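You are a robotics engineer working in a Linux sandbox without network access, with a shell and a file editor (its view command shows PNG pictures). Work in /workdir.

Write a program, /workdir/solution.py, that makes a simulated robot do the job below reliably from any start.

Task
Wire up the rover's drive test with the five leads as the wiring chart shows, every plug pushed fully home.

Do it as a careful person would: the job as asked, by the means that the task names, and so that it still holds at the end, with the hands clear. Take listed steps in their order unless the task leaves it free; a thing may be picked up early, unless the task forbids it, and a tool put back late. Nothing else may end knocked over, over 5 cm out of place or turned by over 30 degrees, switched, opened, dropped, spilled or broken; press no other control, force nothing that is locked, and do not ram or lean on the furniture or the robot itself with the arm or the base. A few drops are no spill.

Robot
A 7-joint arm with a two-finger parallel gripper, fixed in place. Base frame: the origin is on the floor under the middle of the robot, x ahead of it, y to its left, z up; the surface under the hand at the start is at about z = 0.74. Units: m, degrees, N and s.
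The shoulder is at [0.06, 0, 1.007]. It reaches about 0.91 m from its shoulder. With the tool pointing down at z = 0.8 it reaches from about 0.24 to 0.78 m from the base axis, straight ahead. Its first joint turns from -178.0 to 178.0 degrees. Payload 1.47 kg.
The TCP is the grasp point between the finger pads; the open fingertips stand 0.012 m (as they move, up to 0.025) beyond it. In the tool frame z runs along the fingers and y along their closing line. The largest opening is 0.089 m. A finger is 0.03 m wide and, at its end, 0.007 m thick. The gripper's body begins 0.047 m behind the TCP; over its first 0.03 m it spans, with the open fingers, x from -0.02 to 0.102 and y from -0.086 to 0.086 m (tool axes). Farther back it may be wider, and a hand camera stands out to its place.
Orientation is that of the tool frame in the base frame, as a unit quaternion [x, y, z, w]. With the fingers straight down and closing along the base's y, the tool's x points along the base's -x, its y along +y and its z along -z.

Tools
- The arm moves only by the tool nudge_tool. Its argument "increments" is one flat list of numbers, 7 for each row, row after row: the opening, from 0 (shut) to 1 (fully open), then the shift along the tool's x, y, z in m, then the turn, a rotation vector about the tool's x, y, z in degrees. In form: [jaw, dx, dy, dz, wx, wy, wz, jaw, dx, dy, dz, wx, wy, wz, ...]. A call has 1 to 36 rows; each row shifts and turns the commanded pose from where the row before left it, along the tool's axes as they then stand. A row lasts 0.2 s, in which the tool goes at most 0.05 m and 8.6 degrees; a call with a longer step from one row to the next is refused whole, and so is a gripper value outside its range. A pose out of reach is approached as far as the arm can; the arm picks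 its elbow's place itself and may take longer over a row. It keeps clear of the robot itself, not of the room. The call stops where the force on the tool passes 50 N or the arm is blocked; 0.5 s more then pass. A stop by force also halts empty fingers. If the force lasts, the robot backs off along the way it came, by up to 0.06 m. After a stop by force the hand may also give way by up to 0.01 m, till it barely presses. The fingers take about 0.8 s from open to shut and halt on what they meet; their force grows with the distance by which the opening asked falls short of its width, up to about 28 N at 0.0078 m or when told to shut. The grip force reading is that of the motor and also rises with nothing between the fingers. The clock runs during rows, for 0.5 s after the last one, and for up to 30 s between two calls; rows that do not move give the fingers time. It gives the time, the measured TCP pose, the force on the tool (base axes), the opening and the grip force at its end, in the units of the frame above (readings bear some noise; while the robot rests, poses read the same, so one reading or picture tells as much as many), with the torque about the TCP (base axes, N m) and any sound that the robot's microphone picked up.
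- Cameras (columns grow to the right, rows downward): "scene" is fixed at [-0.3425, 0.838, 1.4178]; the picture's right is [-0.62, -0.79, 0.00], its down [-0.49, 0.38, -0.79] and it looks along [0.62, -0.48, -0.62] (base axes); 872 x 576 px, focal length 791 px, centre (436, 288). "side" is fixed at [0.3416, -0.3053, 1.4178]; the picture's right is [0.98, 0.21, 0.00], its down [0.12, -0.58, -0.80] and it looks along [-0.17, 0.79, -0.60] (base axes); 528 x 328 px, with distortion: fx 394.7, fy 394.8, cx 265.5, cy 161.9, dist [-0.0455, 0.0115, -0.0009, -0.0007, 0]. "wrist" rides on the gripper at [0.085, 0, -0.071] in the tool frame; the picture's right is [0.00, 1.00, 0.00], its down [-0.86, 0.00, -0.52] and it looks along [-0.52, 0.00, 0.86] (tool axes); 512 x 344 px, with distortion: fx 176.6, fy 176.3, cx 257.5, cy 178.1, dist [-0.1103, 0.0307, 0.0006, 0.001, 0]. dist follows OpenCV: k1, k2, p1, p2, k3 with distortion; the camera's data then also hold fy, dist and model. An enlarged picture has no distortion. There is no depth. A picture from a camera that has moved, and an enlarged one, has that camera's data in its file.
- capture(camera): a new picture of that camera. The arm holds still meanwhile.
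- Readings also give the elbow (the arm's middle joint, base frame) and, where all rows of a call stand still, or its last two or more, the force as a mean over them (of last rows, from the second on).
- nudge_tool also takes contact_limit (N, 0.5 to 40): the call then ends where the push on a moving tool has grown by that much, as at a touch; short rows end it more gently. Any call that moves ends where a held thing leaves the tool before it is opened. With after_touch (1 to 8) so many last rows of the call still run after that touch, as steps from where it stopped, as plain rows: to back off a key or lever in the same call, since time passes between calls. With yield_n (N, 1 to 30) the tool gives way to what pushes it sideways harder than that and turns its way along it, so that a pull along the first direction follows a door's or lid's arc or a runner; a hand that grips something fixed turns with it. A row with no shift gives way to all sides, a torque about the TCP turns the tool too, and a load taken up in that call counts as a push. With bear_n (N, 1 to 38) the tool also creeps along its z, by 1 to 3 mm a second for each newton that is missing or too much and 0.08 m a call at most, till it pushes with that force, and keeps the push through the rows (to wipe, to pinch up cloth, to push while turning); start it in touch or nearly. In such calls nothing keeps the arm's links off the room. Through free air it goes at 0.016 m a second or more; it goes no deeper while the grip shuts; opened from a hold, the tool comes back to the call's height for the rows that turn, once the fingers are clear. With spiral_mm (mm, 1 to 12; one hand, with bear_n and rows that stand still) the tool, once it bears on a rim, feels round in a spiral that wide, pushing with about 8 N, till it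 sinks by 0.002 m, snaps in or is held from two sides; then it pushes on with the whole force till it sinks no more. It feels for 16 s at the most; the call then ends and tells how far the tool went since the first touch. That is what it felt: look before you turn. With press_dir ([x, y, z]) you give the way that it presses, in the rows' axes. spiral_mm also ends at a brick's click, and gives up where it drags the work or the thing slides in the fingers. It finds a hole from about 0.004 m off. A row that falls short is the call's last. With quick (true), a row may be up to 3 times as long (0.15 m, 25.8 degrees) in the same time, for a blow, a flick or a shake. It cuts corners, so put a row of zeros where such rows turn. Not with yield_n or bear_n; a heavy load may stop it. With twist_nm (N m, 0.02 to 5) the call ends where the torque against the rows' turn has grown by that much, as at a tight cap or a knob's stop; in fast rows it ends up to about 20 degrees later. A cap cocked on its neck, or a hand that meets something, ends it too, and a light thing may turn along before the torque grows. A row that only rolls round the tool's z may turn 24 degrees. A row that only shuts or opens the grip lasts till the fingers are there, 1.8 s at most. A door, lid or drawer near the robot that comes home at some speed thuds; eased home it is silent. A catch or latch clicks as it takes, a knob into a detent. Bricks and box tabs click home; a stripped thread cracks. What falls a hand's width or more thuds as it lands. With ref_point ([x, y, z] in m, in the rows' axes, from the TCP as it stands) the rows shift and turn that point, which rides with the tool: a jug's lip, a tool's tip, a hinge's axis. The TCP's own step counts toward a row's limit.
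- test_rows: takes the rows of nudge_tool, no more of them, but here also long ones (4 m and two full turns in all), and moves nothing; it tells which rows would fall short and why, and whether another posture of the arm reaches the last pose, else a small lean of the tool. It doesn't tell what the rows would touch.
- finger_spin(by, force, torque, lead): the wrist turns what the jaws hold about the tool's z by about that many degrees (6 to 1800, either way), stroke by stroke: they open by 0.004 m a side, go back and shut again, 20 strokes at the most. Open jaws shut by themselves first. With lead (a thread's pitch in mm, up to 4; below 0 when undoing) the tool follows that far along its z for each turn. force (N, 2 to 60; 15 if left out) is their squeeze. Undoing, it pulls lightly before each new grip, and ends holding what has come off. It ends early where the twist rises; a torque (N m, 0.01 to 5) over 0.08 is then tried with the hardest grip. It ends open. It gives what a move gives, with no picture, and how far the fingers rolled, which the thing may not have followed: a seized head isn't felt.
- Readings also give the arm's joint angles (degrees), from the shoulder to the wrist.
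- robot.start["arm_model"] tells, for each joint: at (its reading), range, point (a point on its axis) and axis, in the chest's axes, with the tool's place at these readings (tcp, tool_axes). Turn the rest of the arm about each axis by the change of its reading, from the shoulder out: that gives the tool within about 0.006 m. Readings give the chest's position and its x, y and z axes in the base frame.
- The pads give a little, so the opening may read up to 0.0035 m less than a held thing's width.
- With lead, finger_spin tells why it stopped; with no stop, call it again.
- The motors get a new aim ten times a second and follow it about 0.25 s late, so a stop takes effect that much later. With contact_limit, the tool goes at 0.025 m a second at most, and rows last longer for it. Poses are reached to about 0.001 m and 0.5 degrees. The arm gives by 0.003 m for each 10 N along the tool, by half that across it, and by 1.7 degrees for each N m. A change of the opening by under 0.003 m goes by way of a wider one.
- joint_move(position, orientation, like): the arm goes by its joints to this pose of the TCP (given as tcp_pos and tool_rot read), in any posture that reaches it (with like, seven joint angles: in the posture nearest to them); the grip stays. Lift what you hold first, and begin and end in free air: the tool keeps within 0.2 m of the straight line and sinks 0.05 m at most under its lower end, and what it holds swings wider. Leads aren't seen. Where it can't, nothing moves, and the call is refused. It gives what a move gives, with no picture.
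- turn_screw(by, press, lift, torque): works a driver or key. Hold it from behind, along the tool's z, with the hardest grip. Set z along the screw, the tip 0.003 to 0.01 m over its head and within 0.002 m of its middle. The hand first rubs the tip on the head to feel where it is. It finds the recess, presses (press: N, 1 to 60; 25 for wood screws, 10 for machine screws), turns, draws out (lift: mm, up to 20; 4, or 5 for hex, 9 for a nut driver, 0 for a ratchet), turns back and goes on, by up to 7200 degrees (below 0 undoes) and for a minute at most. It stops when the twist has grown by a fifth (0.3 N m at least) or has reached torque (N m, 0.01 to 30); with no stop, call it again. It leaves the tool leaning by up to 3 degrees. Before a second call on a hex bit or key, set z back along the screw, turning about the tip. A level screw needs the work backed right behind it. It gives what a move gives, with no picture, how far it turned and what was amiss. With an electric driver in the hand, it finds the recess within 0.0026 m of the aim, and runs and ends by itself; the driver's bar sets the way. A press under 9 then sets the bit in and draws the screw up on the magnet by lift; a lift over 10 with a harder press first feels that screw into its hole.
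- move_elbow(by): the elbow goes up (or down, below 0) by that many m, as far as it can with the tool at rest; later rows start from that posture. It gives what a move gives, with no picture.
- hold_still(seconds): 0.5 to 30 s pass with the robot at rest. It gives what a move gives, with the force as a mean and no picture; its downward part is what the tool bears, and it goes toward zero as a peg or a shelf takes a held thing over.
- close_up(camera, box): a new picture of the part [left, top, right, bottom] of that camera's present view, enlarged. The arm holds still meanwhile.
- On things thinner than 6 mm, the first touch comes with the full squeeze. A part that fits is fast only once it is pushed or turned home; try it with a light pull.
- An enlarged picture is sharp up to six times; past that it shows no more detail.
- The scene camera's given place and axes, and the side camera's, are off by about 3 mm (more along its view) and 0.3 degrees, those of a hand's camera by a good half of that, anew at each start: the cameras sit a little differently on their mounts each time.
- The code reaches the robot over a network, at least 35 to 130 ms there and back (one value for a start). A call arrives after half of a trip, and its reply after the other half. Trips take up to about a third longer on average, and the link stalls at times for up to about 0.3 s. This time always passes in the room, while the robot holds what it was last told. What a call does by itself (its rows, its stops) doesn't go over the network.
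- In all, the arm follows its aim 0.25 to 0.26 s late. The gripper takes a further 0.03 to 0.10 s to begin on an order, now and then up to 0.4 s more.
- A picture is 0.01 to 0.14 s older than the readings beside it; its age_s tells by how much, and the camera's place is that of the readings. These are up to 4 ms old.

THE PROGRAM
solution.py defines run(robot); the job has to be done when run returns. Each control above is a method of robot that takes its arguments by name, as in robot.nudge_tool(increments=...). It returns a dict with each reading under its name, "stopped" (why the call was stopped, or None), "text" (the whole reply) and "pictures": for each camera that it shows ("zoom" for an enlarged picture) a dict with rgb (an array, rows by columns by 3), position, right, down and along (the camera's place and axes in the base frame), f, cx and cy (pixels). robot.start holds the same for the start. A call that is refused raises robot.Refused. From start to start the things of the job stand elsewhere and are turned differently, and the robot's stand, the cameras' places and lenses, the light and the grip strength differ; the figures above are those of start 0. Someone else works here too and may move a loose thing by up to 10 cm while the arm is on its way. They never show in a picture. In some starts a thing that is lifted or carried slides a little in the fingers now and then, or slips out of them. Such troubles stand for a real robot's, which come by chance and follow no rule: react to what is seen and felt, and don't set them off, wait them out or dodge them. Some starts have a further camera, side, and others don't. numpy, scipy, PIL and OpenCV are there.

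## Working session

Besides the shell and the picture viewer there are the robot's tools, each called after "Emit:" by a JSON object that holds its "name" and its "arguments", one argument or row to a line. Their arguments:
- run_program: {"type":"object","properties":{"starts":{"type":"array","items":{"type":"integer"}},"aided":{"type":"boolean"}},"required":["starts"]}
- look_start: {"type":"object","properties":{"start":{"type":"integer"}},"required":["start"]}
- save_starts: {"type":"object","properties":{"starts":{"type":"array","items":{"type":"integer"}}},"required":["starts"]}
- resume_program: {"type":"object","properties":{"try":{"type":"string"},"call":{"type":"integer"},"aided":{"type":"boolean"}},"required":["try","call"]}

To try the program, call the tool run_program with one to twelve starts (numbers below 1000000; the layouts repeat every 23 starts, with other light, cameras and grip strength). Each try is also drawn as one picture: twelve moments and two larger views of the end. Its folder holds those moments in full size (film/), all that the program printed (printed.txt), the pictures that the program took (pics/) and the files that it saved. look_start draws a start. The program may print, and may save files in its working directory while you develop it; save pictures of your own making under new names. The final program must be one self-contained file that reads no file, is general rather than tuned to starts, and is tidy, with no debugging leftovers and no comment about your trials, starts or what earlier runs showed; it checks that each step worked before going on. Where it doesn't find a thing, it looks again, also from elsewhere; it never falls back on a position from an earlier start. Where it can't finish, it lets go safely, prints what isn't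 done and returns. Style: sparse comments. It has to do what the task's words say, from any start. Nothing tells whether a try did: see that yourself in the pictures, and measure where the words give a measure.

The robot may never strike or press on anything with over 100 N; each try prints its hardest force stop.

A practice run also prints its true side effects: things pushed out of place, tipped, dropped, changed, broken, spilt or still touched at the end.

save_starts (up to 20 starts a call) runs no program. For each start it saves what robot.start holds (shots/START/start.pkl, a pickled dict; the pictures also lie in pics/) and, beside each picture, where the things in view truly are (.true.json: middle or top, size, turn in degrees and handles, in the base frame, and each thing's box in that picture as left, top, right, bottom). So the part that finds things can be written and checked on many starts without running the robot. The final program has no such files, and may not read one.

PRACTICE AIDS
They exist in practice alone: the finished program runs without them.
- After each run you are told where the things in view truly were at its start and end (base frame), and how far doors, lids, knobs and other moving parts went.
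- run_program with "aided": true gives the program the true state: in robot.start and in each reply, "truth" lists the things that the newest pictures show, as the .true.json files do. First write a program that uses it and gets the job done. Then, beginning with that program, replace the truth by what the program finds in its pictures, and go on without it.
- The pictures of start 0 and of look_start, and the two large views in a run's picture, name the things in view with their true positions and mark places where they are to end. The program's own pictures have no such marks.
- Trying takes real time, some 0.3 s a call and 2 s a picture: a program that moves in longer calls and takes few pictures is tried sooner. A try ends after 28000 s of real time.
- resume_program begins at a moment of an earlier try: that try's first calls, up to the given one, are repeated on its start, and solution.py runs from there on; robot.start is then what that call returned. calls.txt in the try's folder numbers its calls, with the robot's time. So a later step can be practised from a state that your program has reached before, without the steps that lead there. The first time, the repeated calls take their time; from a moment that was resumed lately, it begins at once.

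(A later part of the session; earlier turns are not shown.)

Emit:
{"name": "run_program", "arguments": {
  "starts": [230,231,232,234,236,239]
}}

```text
start 230: the program ran to its end; ended at 969 s after 541 calls; force stops 0; side effects: none; picture: runs/025_start230/film.png
truly, at the start (base frame, m): yellow motor lead middle [0.031, 0.386, 0.739]; yellow motor plug middle [0.023, 0.497, 0.746], turned -20.0 degrees; yellow motor plug middle [0.108, 0.467, 0.747], turned -20.0 degrees; red power lead middle [0.082, 0.436, 0.743]; red power plug middle [0.154, 0.522, 0.746], turned -64.0 degrees; red power plug middle [0.194, 0.441, 0.746], turned -64.0 degrees; white data lead middle [0.222, 0.345, 0.744]; white data plug middle [0.26, 0.449, 0.746], turned -43.0 degrees; white data plug middle [0.326, 0.388, 0.746], turned -45.0 degrees; blue network lead middle [0.285, 0.327, 0.743]; blue network plug middle [0.311, 0.437, 0.746], turned -36.0 degrees; blue network plug middle [0.383, 0.384, 0.746], turned -36.0 degrees; yellow motor lead middle [0.339, 0.196, 0.743]; yellow motor plug middle [0.359, 0.306, 0.746], turned -34.0 degrees; yellow motor plug middle [0.434, 0.256, 0.746], turned -34.0 degrees
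truly, at the end (base frame, m): yellow motor lead middle [0.11, 0.581, 0.755]; yellow motor plug middle [0.092, 0.722, 0.772], turned -44.0 degrees; yellow motor plug middle [0.248, 0.566, 0.772], turned -46.0 degrees; red power lead middle [0.152, 0.528, 0.756]; red power plug middle [0.157, 0.657, 0.772], turned -45.0 degrees; red power plug middle [0.281, 0.533, 0.772], turned -45.0 degrees; white data lead middle [0.307, 0.373, 0.755]; white data plug middle [0.313, 0.5, 0.772], turned -45.0 degrees; white data plug middle [0.435, 0.379, 0.772], turned -45.0 degrees; blue network lead middle [0.464, 0.217, 0.755]; blue network plug middle [0.469, 0.348, 0.772], turned -45.0 degrees; blue network plug middle [0.592, 0.224, 0.772], turned -45.0 degrees; yellow motor lead middle [0.382, 0.321, 0.761]; yellow motor plug middle [0.346, 0.468, 0.772], turned -45.0 degrees; yellow motor plug middle [0.527, 0.287, 0.772], turned -45.0 degrees; wiring chart middle [0.519, 0.634, 0.873], turned -55.0 degrees
All ten plugs are home.

start 231: the program ran to its end; ended at 903 s after 499 calls; force stops 0; side effects: none; picture: runs/025_start231/film.png
truly, at the start (base frame, m): yellow motor lead middle [0.161, 0.469, 0.743]; yellow motor plug middle [0.211, 0.569, 0.746], turned -50.0 degrees; yellow motor plug middle [0.269, 0.5, 0.746], turned -50.0 degrees; red power lead middle [0.298, 0.315, 0.743]; red power plug middle [0.303, 0.427, 0.746], turned -29.0 degrees; red power plug middle [0.384, 0.386, 0.746], turned -24.0 degrees; white data lead middle [0.365, 0.222, 0.744]; white data plug middle [0.396, 0.332, 0.746], turned -37.0 degrees; white data plug middle [0.459, 0.276, 0.746], turned -37.0 degrees; blue network lead middle [0.399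, 0.234, 0.743]; blue network plug middle [0.458, 0.332, 0.746], turned -54.0 degrees; blue network plug middle [0.509, 0.258, 0.746], turned -53.0 degrees; yellow motor lead middle [0.624, 0.008, 0.743]; yellow motor plug middle [0.61, 0.12, 0.746], turned -17.0 degrees; yellow motor plug middle [0.697, 0.094, 0.746], turned -17.0 degrees
truly, at the end (base frame, m): yellow motor lead middle [0.285, 0.476, 0.757]; yellow motor plug middle [0.269, 0.616, 0.772], turned -45.0 degrees; yellow motor plug middle [0.425, 0.46, 0.772], turned -45.0 degrees; red power lead middle [0.329, 0.422, 0.755]; red power plug middle [0.333, 0.551, 0.771], turned -45.0 degrees; red power plug middle [0.458, 0.427, 0.772], turned -45.0 degrees; white data lead middle [0.484, 0.266, 0.755]; white data plug middle [0.49, 0.394, 0.772], turned -45.0 degrees; white data plug middle [0.612, 0.273, 0.771], turned -45.0 degrees; blue network lead middle [0.639, 0.112, 0.755]; blue network plug middle [0.646, 0.242, 0.771], turned -45.0 degrees; blue network plug middle [0.769, 0.118, 0.772], turned -45.0 degrees; yellow motor lead middle [0.56, 0.217, 0.755]; yellow motor plug middle [0.523, 0.362, 0.772], turned -45.0 degrees; yellow motor plug middle [0.704, 0.181, 0.772], turned -45.0 degrees; wiring chart middle [0.601, 0.582, 0.873], turned -48.0 degrees
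All ten plugs are home.

start 232: the program ran to its end; ended at 937 s after 554 calls; force stops 0; side effects: none; picture: runs/025_start232/film.png
truly, at the start (base frame, m): yellow motor lead middle [0.138, 0.623, 0.743]; yellow motor plug middle [0.192, 0.722, 0.746], turned -52.0 degrees; yellow motor plug middle [0.247, 0.651, 0.746], turned -52.0 degrees; red power lead middle [0.265, 0.491, 0.743]; red power plug middle [0.328, 0.581, 0.746], turned -58.0 degrees; red power plug middle [0.377, 0.505, 0.746], turned -58.0 degrees; white data lead middle [0.3, 0.399, 0.744]; white data plug middle [0.313, 0.511, 0.747], turned -30.0 degrees; white data plug middle [0.392, 0.462, 0.746], turned -31.0 degrees; blue network lead middle [0.403, 0.264, 0.743]; blue network plug middle [0.477, 0.351, 0.746], turned -64.0 degrees; blue network plug middle [0.517, 0.27, 0.746], turned -64.0 degrees; yellow motor lead middle [0.535, 0.157, 0.743]; yellow motor plug middle [0.617, 0.233, 0.746], turned -71.0 degrees; yellow motor plug middle [0.647, 0.148, 0.746], turned -71.0 degrees
truly, at the end (base frame, m): yellow motor lead middle [0.25, 0.582, 0.758]; yellow motor plug middle [0.234, 0.722, 0.772], turned -45.0 degrees; yellow motor plug middle [0.39, 0.566, 0.772], turned -45.0 degrees; red power lead middle [0.294, 0.528, 0.755]; red power plug middle [0.298, 0.657, 0.772], turned -45.0 degrees; red power plug middle [0.423, 0.533, 0.772], turned -45.0 degrees; white data lead middle [0.449, 0.372, 0.755]; white data plug middle [0.455, 0.5, 0.772], turned -44.0 degrees; white data plug middle [0.576, 0.379, 0.772], turned -46.0 degrees; blue network lead middle [0.604, 0.217, 0.755]; blue network plug middle [0.611, 0.348, 0.772],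 turned -45.0 degrees; blue network plug middle [0.734, 0.225, 0.772], turned -45.0 degrees; yellow motor lead middle [0.523, 0.322, 0.76]; yellow motor plug middle [0.488, 0.468, 0.772], turned -45.0 degrees; yellow motor plug middle [0.669, 0.287, 0.772], turned -45.0 degrees; wiring chart middle [0.64, 0.71, 0.873], turned -32.0 degrees
All ten plugs are home.

start 234: the program ran to its end; ended at 940 s after 514 calls; force stops 0; side effects: none; picture: runs/025_start234/film.png
truly, at the start (base frame, m): yellow motor lead middle [0.105, 0.547, 0.743]; yellow motor plug middle [0.096, 0.659, 0.746], turned -19.0 degrees; yellow motor plug middle [0.181, 0.63, 0.746], turned -19.0 degrees; red power lead middle [0.175, 0.444, 0.743]; red power plug middle [0.212, 0.543, 0.746], turned -46.0 degrees; red power plug middle [0.285, 0.488, 0.746], turned -50.0 degrees; white data lead middle [0.18, 0.437, 0.745]; white data plug middle [0.256, 0.523, 0.746], turned -62.0 degrees; white data plug middle [0.29, 0.438, 0.746], turned -64.0 degrees; blue network lead middle [0.268, 0.336, 0.743]; blue network plug middle [0.351, 0.413, 0.746], turned -70.0 degrees; blue network plug middle [0.382, 0.329, 0.746], turned -70.0 degrees; yellow motor lead middle [0.414, 0.09, 0.741]; yellow motor plug middle [0.452, 0.196, 0.746], turned -43.0 degrees; yellow motor plug middle [0.517, 0.134, 0.746], turned -43.0 degrees
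truly, at the end (base frame, m): yellow motor lead middle [0.179, 0.582, 0.758]; yellow motor plug middle [0.163, 0.722, 0.772], turned -45.0 degrees; yellow motor plug middle [0.319, 0.566, 0.772], turned -45.0 degrees; red power lead middle [0.223, 0.528, 0.756]; red power plug middle [0.227, 0.657, 0.772], turned -45.0 degrees; red power plug middle [0.352, 0.533, 0.772], turned -45.0 degrees; white data lead middle [0.378, 0.372, 0.755]; white data plug middle [0.384, 0.5, 0.772], turned -45.0 degrees; white data plug middle [0.506, 0.379, 0.772], turned -45.0 degrees; blue network lead middle [0.534, 0.218, 0.754]; blue network plug middle [0.54, 0.348, 0.772], turned -45.0 degrees; blue network plug middle [0.663, 0.225, 0.772], turned -45.0 degrees; yellow motor lead middle [0.452, 0.322, 0.762]; yellow motor plug middle [0.417, 0.468, 0.772], turned -45.0 degrees; yellow motor plug middle [0.598, 0.287, 0.772], turned -45.0 degrees; wiring chart middle [0.64, 0.632, 0.873], turned -63.0 degrees
All ten plugs are home.

start 236: the program ran to its end; ended at 855 s after 498 calls; force stops 0; side effects: none; picture: runs/025_start236/film.png
truly, at the start (base frame, m): yellow motor lead middle [0.211, 0.471, 0.743]; yellow motor plug middle [0.242, 0.579, 0.746], turned -40.0 degrees; yellow motor plug middle [0.311, 0.521, 0.746], turned -40.0 degrees; red power lead middle [0.306, 0.389, 0.743]; red power plug middle [0.349, 0.492, 0.746], turned -46.0 degrees; red power plug middle [0.411, 0.427, 0.746], turned -46.0 degrees; white data lead middle [0.365, 0.24, 0.743]; white data plug middle [0.421, 0.337, 0.746], turned -53.0 degrees; white data plug middle [0.475, 0.264, 0.746], turned -53.0 degrees; blue network lead middle [0.503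, 0.163, 0.743]; blue network plug middle [0.551, 0.266, 0.746], turned -48.0 degrees; blue network plug middle [0.611, 0.199, 0.746], turned -48.0 degrees; yellow motor lead middle [0.649, 0.023, 0.743]; yellow motor plug middle [0.643, 0.135, 0.746], turned -21.0 degrees; yellow motor plug middle [0.727, 0.103, 0.746], turned -21.0 degrees
truly, at the end (base frame, m): yellow motor lead middle [0.286, 0.475, 0.757]; yellow motor plug middle [0.269, 0.616, 0.772], turned -45.0 degrees; yellow motor plug middle [0.426, 0.46, 0.772], turned -45.0 degrees; red power lead middle [0.329, 0.422, 0.757]; red power plug middle [0.333, 0.551, 0.773], turned -45.0 degrees; red power plug middle [0.458, 0.427, 0.772], turned -45.0 degrees; white data lead middle [0.484, 0.266, 0.756]; white data plug middle [0.49, 0.394, 0.772], turned -45.0 degrees; white data plug middle [0.612, 0.273, 0.773], turned -45.0 degrees; blue network lead middle [0.64, 0.111, 0.756]; blue network plug middle [0.646, 0.241, 0.772], turned -45.0 degrees; blue network plug middle [0.769, 0.118, 0.772], turned -45.0 degrees; yellow motor lead middle [0.559, 0.215, 0.761]; yellow motor plug middle [0.523, 0.362, 0.772], turned -45.0 degrees; yellow motor plug middle [0.704, 0.181, 0.772], turned -45.0 degrees
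All ten plugs are home.

start 239: the program ran to its end; ended at 839 s after 509 calls; force stops 0; side effects: none; picture: runs/025_start239/film.png
truly, at the start (base frame, m): yellow motor lead middle [0.113, 0.635, 0.743]; yellow motor plug middle [0.143, 0.742, 0.746], turned -41.0 degrees; yellow motor plug middle [0.214, 0.686, 0.746], turned -39.0 degrees; red power lead middle [0.135, 0.525, 0.743]; red power plug middle [0.21, 0.604, 0.746], turned -68.0 degrees; red power plug middle [0.246, 0.535, 0.746], turned -63.0 degrees; white data lead middle [0.301, 0.454, 0.743]; white data plug middle [0.348, 0.555, 0.746], turned -49.0 degrees; white data plug middle [0.408, 0.488, 0.746], turned -49.0 degrees; blue network lead middle [0.322, 0.278, 0.742]; blue network plug middle [0.36, 0.386, 0.746], turned -43.0 degrees; blue network plug middle [0.426, 0.324, 0.747], turned -42.0 degrees; yellow motor lead middle [0.416, 0.349, 0.743]; yellow motor plug middle [0.456, 0.454, 0.746], turned -44.0 degrees; yellow motor plug middle [0.52, 0.391, 0.746], turned -44.0 degrees
truly, at the end (base frame, m): yellow motor lead middle [0.18, 0.652, 0.758]; yellow motor plug middle [0.163, 0.793, 0.772], turned -45.0 degrees; yellow motor plug middle [0.319, 0.636, 0.772], turned -45.0 degrees; red power lead middle [0.223, 0.599, 0.755]; red power plug middle [0.227, 0.728, 0.772], turned -45.0 degrees; red power plug middle [0.352, 0.604, 0.772], turned -45.0 degrees; white data lead middle [0.378, 0.443, 0.755]; white data plug middle [0.384, 0.571, 0.772], turned -45.0 degrees; white data plug middle [0.505, 0.449, 0.772], turned -46.0 degrees; blue network lead middle [0.534, 0.288, 0.756]; blue network plug middle [0.54, 0.418, 0.772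], turned -45.0 degrees; blue network plug middle [0.663, 0.295, 0.772], turned -45.0 degrees; yellow motor lead middle [0.451, 0.393, 0.761]; yellow motor plug middle [0.417, 0.539, 0.772], turned -45.0 degrees; yellow motor plug middle [0.598, 0.358, 0.772], turned -45.0 degrees; wiring chart middle [0.487, 0.812, 0.873], turned -45.0 degrees
All ten plugs are home.
```

```bash
cd /workdir && md5sum solution.py lib.py final_v1.py && wc -l solution.py && ls runs | tail -12
```

```text
0921249f9c5dab78f61fd5a8e642b7e5  solution.py
0921249f9c5dab78f61fd5a8e642b7e5  lib.py
0921249f9c5dab78f61fd5a8e642b7e5  final_v1.py
1336 solution.py
023_start43
023_start45
024_start31
024_start34
024_start37
024_start38
025_start230
025_start231
025_start232
025_start234
025_start236
025_start239
```

View /workdir/runs/025_start230/film.png

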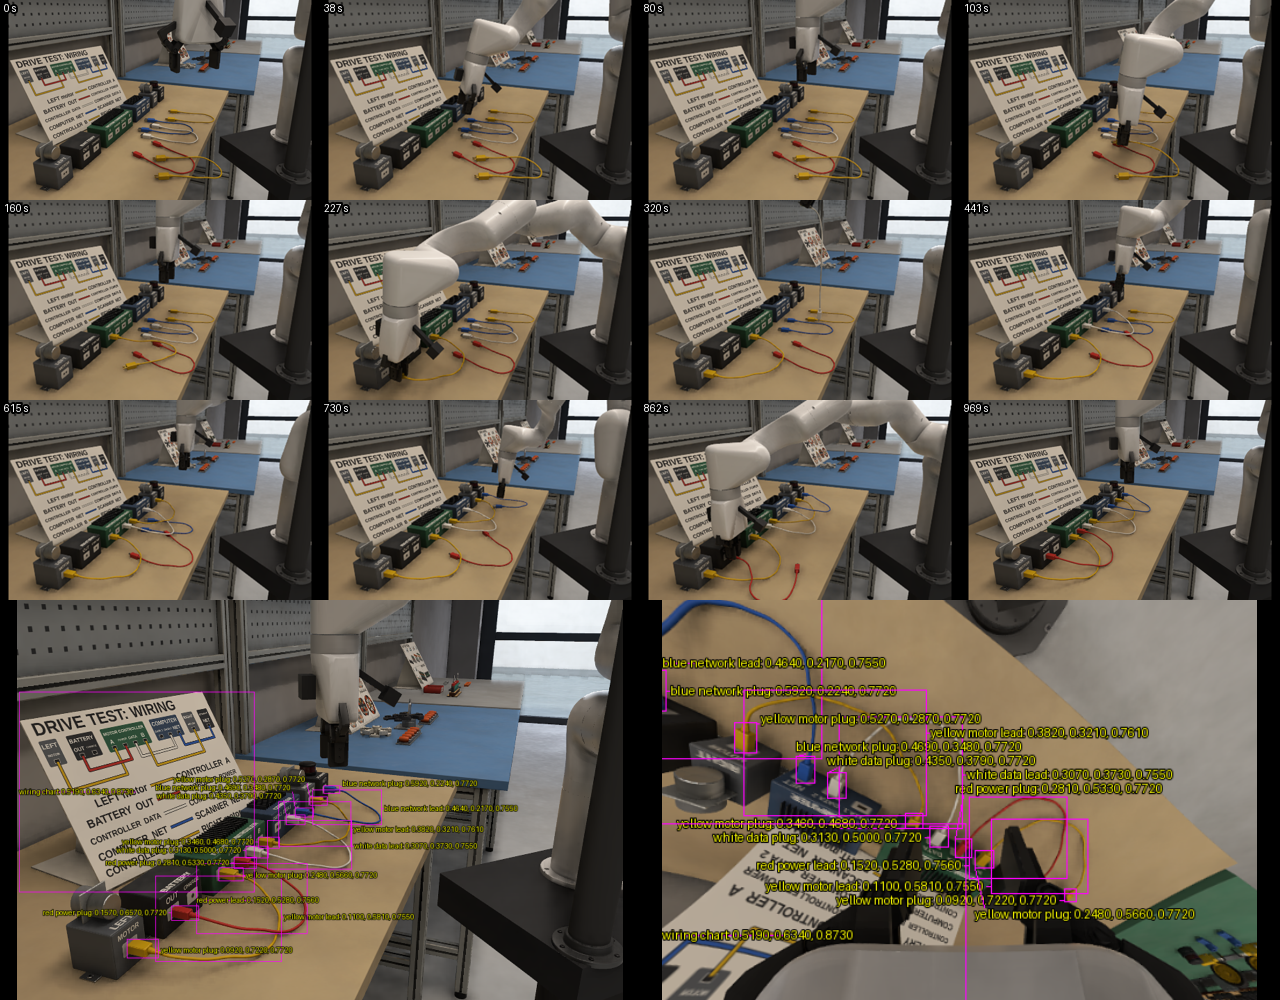

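Emit:
{"name": "run_program", "arguments": {
  "starts": [243,248,251,247,249,235]
}}

```text
start 243: the program ran to its end; ended at 991 s after 560 calls; force stops 0; side effects: none; picture: runs/026_start243/film.png
truly, at the start (base frame, m): yellow motor lead middle [0.171, 0.498, 0.743]; yellow motor plug middle [0.195, 0.608, 0.746], turned -36.0 degrees; yellow motor plug middle [0.268, 0.554, 0.746], turned -36.0 degrees; red power lead middle [0.337, 0.32, 0.744]; red power plug middle [0.366, 0.428, 0.746], turned -39.0 degrees; red power plug middle [0.437, 0.372, 0.746], turned -39.0 degrees; white data lead middle [0.36, 0.298, 0.744]; white data plug middle [0.395, 0.407, 0.746], turned -47.0 degrees; white data plug middle [0.456, 0.341, 0.746], turned -47.0 degrees; blue network lead middle [0.337, 0.174, 0.741]; blue network plug middle [0.382, 0.279, 0.747], turned -46.0 degrees; blue network plug middle [0.444, 0.214, 0.746], turned -46.0 degrees; yellow motor lead middle [0.543, 0.141, 0.743]; yellow motor plug middle [0.523, 0.251, 0.746], turned -13.0 degrees; yellow motor plug middle [0.611, 0.231, 0.746], turned -13.0 degrees
truly, at the end (base frame, m): yellow motor lead middle [0.251, 0.511, 0.755]; yellow motor plug middle [0.234, 0.651, 0.772], turned -45.0 degrees; yellow motor plug middle [0.39, 0.495, 0.772], turned -45.0 degrees; red power lead middle [0.293, 0.458, 0.756]; red power plug middle [0.298, 0.587, 0.772], turned -45.0 degrees; red power plug middle [0.422, 0.462, 0.772], turned -45.0 degrees; white data lead middle [0.455, 0.298, 0.756]; white data plug middle [0.455, 0.43, 0.772], turned -45.0 degrees; white data plug middle [0.577, 0.308, 0.772], turned -45.0 degrees; blue network lead middle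 [0.604, 0.147, 0.756]; blue network plug middle [0.611, 0.277, 0.772], turned -45.0 degrees; blue network plug middle [0.734, 0.154, 0.772], turned -45.0 degrees; yellow motor lead middle [0.524, 0.25, 0.761]; yellow motor plug middle [0.488, 0.398, 0.772], turned -45.0 degrees; yellow motor plug middle [0.669, 0.216, 0.772], turned -45.0 degrees; wiring chart middle [0.727, 0.536, 0.873], turned -60.0 degrees
All ten plugs are home.

start 248: the program ran to its end; ended at 924 s after 519 calls; force stops 0; side effects: none; picture: runs/026_start248/film.png
truly, at the start (base frame, m): yellow motor lead middle [0.184, 0.494, 0.743]; yellow motor plug middle [0.236, 0.594, 0.746], turned -51.0 degrees; yellow motor plug middle [0.293, 0.524, 0.746], turned -51.0 degrees; red power lead middle [0.251, 0.348, 0.743]; red power plug middle [0.317, 0.438, 0.746], turned -60.0 degrees; red power plug middle [0.362, 0.36, 0.746], turned -60.0 degrees; white data lead middle [0.33, 0.266, 0.743]; white data plug middle [0.411, 0.343, 0.746], turned -70.0 degrees; white data plug middle [0.441, 0.258, 0.746], turned -70.0 degrees; blue network lead middle [0.544, 0.127, 0.743]; blue network plug middle [0.529, 0.24, 0.746], turned -16.0 degrees; blue network plug middle [0.616, 0.215, 0.746], turned -16.0 degrees; yellow motor lead middle [0.537, -0.002, 0.742]; yellow motor plug middle [0.554, 0.109, 0.747], turned -30.0 degrees; yellow motor plug middle [0.628, 0.061, 0.746], turned -32.0 degrees
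truly, at the end (base frame, m): yellow motor lead middle [0.285, 0.475, 0.758]; yellow motor plug middle [0.269, 0.616, 0.772], turned -45.0 degrees; yellow motor plug middle [0.425, 0.46, 0.772], turned -45.0 degrees; red power lead middle [0.33, 0.421, 0.756]; red power plug middle [0.333, 0.551, 0.772], turned -45.0 degrees; red power plug middle [0.458, 0.427, 0.772], turned -45.0 degrees; white data lead middle [0.485, 0.265, 0.755]; white data plug middle [0.49, 0.394, 0.772], turned -45.0 degrees; white data plug middle [0.612, 0.273, 0.772], turned -45.0 degrees; blue network lead middle [0.639, 0.111, 0.756]; blue network plug middle [0.646, 0.241, 0.772], turned -45.0 degrees; blue network plug middle [0.768, 0.119, 0.772], turned -46.0 degrees; yellow motor lead middle [0.559, 0.216, 0.756]; yellow motor plug middle [0.523, 0.362, 0.772], turned -45.0 degrees; yellow motor plug middle [0.704, 0.181, 0.772], turned -45.0 degrees; wiring chart middle [0.735, 0.469, 0.873], turned -43.0 degrees
All ten plugs are home.

start 251: the program ran to its end; ended at 1042 s after 596 calls; force stops 0; side effects: none; picture: runs/026_start251/film.png
truly, at the start (base frame, m): yellow motor lead middle [0.143, 0.456, 0.742]; yellow motor plug middle [0.133, 0.568, 0.746], turned -18.0 degrees; yellow motor plug middle [0.219, 0.54, 0.746], turned -18.0 degrees; red power lead middle [0.284, 0.469, 0.743]; red power plug middle [0.307, 0.578, 0.746], turned -35.0 degrees; red power plug middle [0.381, 0.526, 0.746], turned -35.0 degrees; white data lead middle [0.351, 0.328, 0.743]; white data plug middle [0.389, 0.433, 0.746], turned -43.0 degrees; white data plug middle [0.454, 0.371, 0.746], turned -46.0 degrees; blue network lead middle [0.383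, 0.207, 0.742]; blue network plug middle [0.417, 0.315, 0.746], turned -42.0 degrees; blue network plug middle [0.485, 0.258, 0.746], turned -40.0 degrees; yellow motor lead middle [0.561, 0.141, 0.743]; yellow motor plug middle [0.613, 0.24, 0.746], turned -51.0 degrees; yellow motor plug middle [0.669, 0.17, 0.746], turned -51.0 degrees
truly, at the end (base frame, m): yellow motor lead middle [0.251, 0.581, 0.759]; yellow motor plug middle [0.234, 0.722, 0.772], turned -45.0 degrees; yellow motor plug middle [0.39, 0.566, 0.772], turned -45.0 degrees; red power lead middle [0.293, 0.528, 0.755]; red power plug middle [0.298, 0.657, 0.772], turned -45.0 degrees; red power plug middle [0.422, 0.533, 0.772], turned -45.0 degrees; white data lead middle [0.449, 0.372, 0.755]; white data plug middle [0.455, 0.5, 0.771], turned -45.0 degrees; white data plug middle [0.577, 0.379, 0.772], turned -45.0 degrees; blue network lead middle [0.605, 0.217, 0.755]; blue network plug middle [0.611, 0.347, 0.772], turned -45.0 degrees; blue network plug middle [0.734, 0.224, 0.772], turned -45.0 degrees; yellow motor lead middle [0.525, 0.322, 0.755]; yellow motor plug middle [0.488, 0.468, 0.772], turned -45.0 degrees; yellow motor plug middle [0.669, 0.287, 0.772], turned -45.0 degrees
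CONTROLLER A: there is no room for the fingers
LEFT motor: the plug is not where it was seen
All ten plugs are home.

start 247: the program ran to its end; ended at 879 s after 521 calls; force stops 0; side effects: none; picture: runs/026_start247/film.png
truly, at the start (base frame, m): yellow motor lead middle [0.17, 0.363, 0.743]; yellow motor plug middle [0.16, 0.474, 0.746], turned -18.0 degrees; yellow motor plug middle [0.246, 0.447, 0.747], turned -19.0 degrees; red power lead middle [0.252, 0.439, 0.743]; red power plug middle [0.274, 0.549, 0.746], turned -35.0 degrees; red power plug middle [0.348, 0.497, 0.746], turned -35.0 degrees; white data lead middle [0.291, 0.311, 0.743]; white data plug middle [0.343, 0.409, 0.746], turned -52.0 degrees; white data plug middle [0.399, 0.339, 0.746], turned -52.0 degrees; blue network lead middle [0.418, 0.198, 0.743]; blue network plug middle [0.447, 0.308, 0.746], turned -38.0 degrees; blue network plug middle [0.518, 0.252, 0.746], turned -38.0 degrees; yellow motor lead middle [0.549, 0.054, 0.743]; yellow motor plug middle [0.55, 0.166, 0.746], turned -24.0 degrees; yellow motor plug middle [0.632, 0.129, 0.746], turned -24.0 degrees
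truly, at the end (base frame, m): yellow motor lead middle [0.215, 0.547, 0.755]; yellow motor plug middle [0.198, 0.687, 0.772], turned -45.0 degrees; yellow motor plug middle [0.354, 0.53, 0.772], turned -45.0 degrees; red power lead middle [0.258, 0.493, 0.755]; red power plug middle [0.263, 0.622, 0.772], turned -45.0 degrees; red power plug middle [0.387, 0.498, 0.772], turned -45.0 degrees; white data lead middle [0.414, 0.337, 0.756]; white data plug middle [0.419, 0.465, 0.772], turned -45.0 degrees; white data plug middle [0.541, 0.343, 0.772], turned -45.0 degrees; blue network lead middle [0.569, 0.182, 0.755]; blue network plug middle [0.575, 0.312, 0.772], turned -45.0 degrees; blue network plug middle [0.698, 0.189, 0.772], turned -45.0 degrees; yellow motor lead middle [0.489, 0.285, 0.763]; yellow motor plug middle [0.452, 0.433, 0.772], turned -45.0 degrees; yellow motor plug middle [0.634, 0.252, 0.772], turned -45.0 degrees; wiring chart middle [0.53, 0.674, 0.873], turned -53.0 degrees
All ten plugs are home.

start 249: the program ran to its end; ended at 834 s after 503 calls; force stops 0; side effects: none; picture: runs/026_start249/film.png
truly, at the start (base frame, m): yellow motor lead middle [0.202, 0.482, 0.743]; yellow motor plug middle [0.25, 0.584, 0.746], turned -49.0 degrees; yellow motor plug middle [0.309, 0.516, 0.746], turned -49.0 degrees; red power lead middle [0.369, 0.4, 0.743]; red power plug middle [0.403, 0.506, 0.746], turned -42.0 degrees; red power plug middle [0.471, 0.447, 0.746], turned -42.0 degrees; white data lead middle [0.426, 0.283, 0.743]; white data plug middle [0.461, 0.387, 0.746], turned -42.0 degrees; white data plug middle [0.53, 0.329, 0.747], turned -44.0 degrees; blue network lead middle [0.489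, 0.25, 0.744]; blue network plug middle [0.583, 0.313, 0.746], turned -81.0 degrees; blue network plug middle [0.6, 0.224, 0.746], turned -78.0 degrees; yellow motor lead middle [0.622, 0.137, 0.743]; yellow motor plug middle [0.682, 0.233, 0.746], turned -56.0 degrees; yellow motor plug middle [0.733, 0.159, 0.746], turned -56.0 degrees
truly, at the end (base frame, m): yellow motor lead middle [0.321, 0.511, 0.758]; yellow motor plug middle [0.304, 0.651, 0.772], turned -45.0 degrees; yellow motor plug middle [0.461, 0.495, 0.772], turned -45.0 degrees; red power lead middle [0.365, 0.457, 0.756]; red power plug middle [0.369, 0.587, 0.772], turned -45.0 degrees; red power plug middle [0.493, 0.462, 0.772], turned -45.0 degrees; white data lead middle [0.519, 0.302, 0.755]; white data plug middle [0.526, 0.43, 0.772], turned -45.0 degrees; white data plug middle [0.647, 0.308, 0.772], turned -45.0 degrees; blue network lead middle [0.675, 0.147, 0.755]; blue network plug middle [0.681, 0.277, 0.772], turned -45.0 degrees; blue network plug middle [0.804, 0.154, 0.772], turned -45.0 degrees; yellow motor lead middle [0.594, 0.25, 0.762]; yellow motor plug middle [0.559, 0.397, 0.772], turned -45.0 degrees; yellow motor plug middle [0.74, 0.216, 0.772], turned -45.0 degrees; wiring chart middle [0.728, 0.545, 0.873], turned -43.0 degrees
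All ten plugs are home.

start 235: the program ran to its end; ended at 852 s after 500 calls; force stops 0; side effects: none; picture: runs/026_start235/film.png
truly, at the start (base frame, m): yellow motor lead middle [0.13, 0.437, 0.743]; yellow motor plug middle [0.154, 0.547, 0.746], turned -36.0 degrees; yellow motor plug middle [0.227, 0.494, 0.746], turned -36.0 degrees; red power lead middle [0.255, 0.344, 0.743]; red power plug middle [0.27, 0.455, 0.746], turned -32.0 degrees; red power plug middle [0.347, 0.408, 0.746], turned -32.0 degrees; white data lead middle [0.346, 0.31, 0.744]; white data plug middle [0.406, 0.407, 0.746], turned -62.0 degrees; white data plug middle [0.448, 0.328, 0.746], turned -62.0 degrees; blue network lead middle [0.289, 0.229, 0.742]; blue network plug middle [0.381, 0.297, 0.746], turned -77.0 degrees; blue network plug middle [0.401, 0.209, 0.746], turned -77.0 degrees; yellow motor lead middle [0.51, 0.121, 0.743]; yellow motor plug middle [0.579, 0.21, 0.746], turned -61.0 degrees; yellow motor plug middle [0.622, 0.131, 0.746], turned -61.0 degrees
truly, at the end (base frame, m): yellow motor lead middle [0.248, 0.513, 0.759]; yellow motor plug middle [0.234, 0.651, 0.772], turned -45.0 degrees; yellow motor plug middle [0.39, 0.495, 0.772], turned -45.0 degrees; red power lead middle [0.294, 0.457, 0.756]; red power plug middle [0.298, 0.587, 0.772], turned -45.0 degrees; red power plug middle [0.422, 0.462, 0.773], turned -45.0 degrees; white data lead middle [0.457, 0.297, 0.755]; white data plug middle [0.455, 0.43, 0.772], turned -45.0 degrees; white data plug middle [0.576, 0.308, 0.772], turned -46.0 degrees; blue network lead middle [0.605, 0.146, 0.755]; blue network plug middle [0.611, 0.277, 0.772],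 turned -45.0 degrees; blue network plug middle [0.734, 0.154, 0.772], turned -45.0 degrees; yellow motor lead middle [0.523, 0.251, 0.759]; yellow motor plug middle [0.488, 0.398, 0.772], turned -45.0 degrees; yellow motor plug middle [0.669, 0.216, 0.772], turned -45.0 degrees; wiring chart middle [0.694, 0.485, 0.873], turned -48.0 degrees
All ten plugs are home.
```

View /workdir/runs/026_start251/film.png

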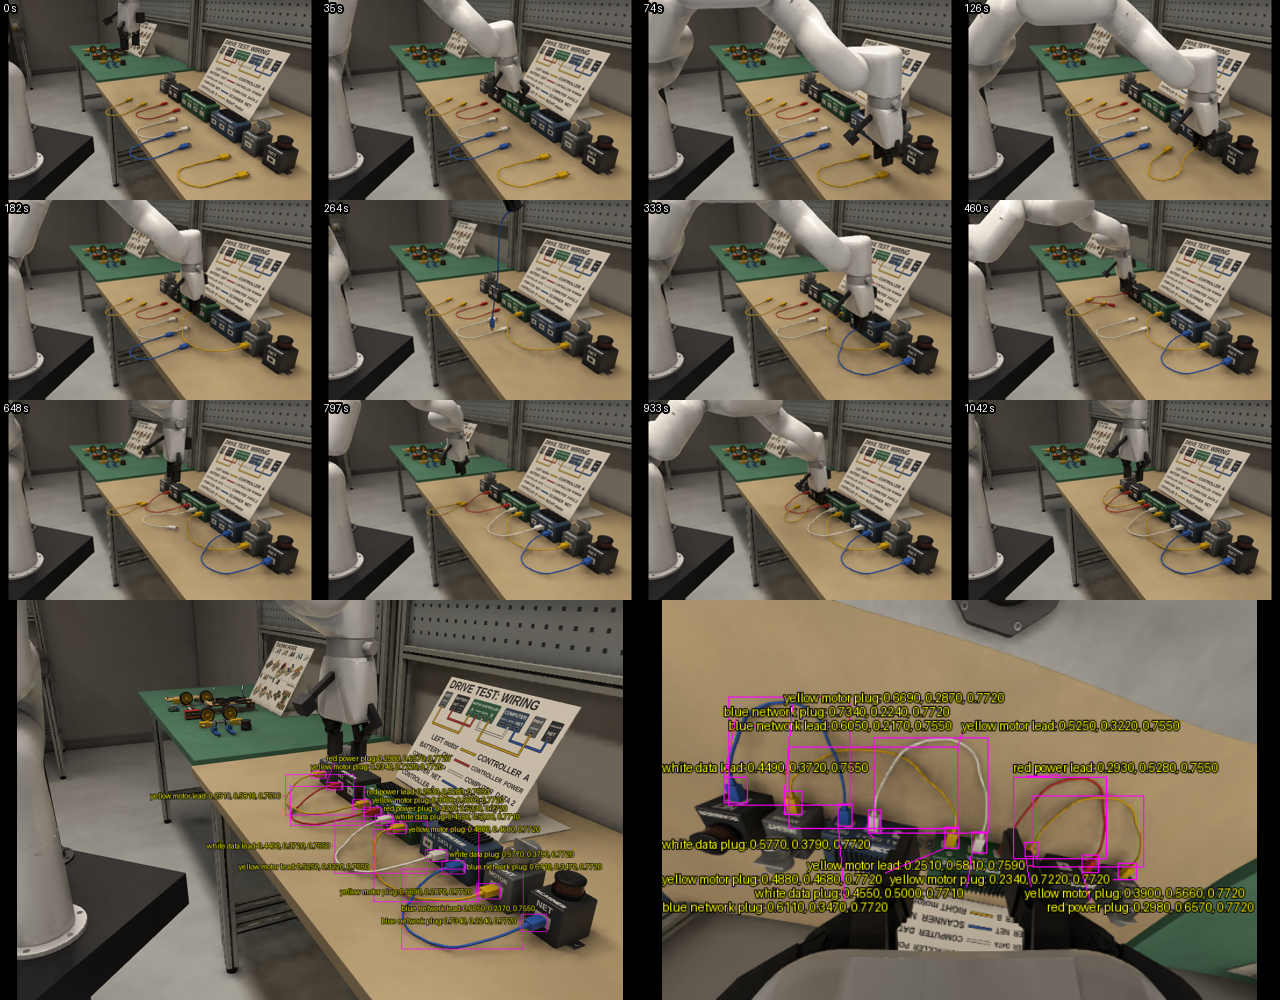

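```bash
cd /workdir && ls runs/026_start251 && ls runs/026_start251/film
```

```text
calls.txt
film
film.png
pics
printed.txt
solution.py
00_0s.png
01_35s.png
02_74s.png
03_126s.png
04_182s.png
05_264s.png
06_333s.png
07_460s.png
08_648s.png
09_797s.png
10_933s.png
11_1042s.png
```

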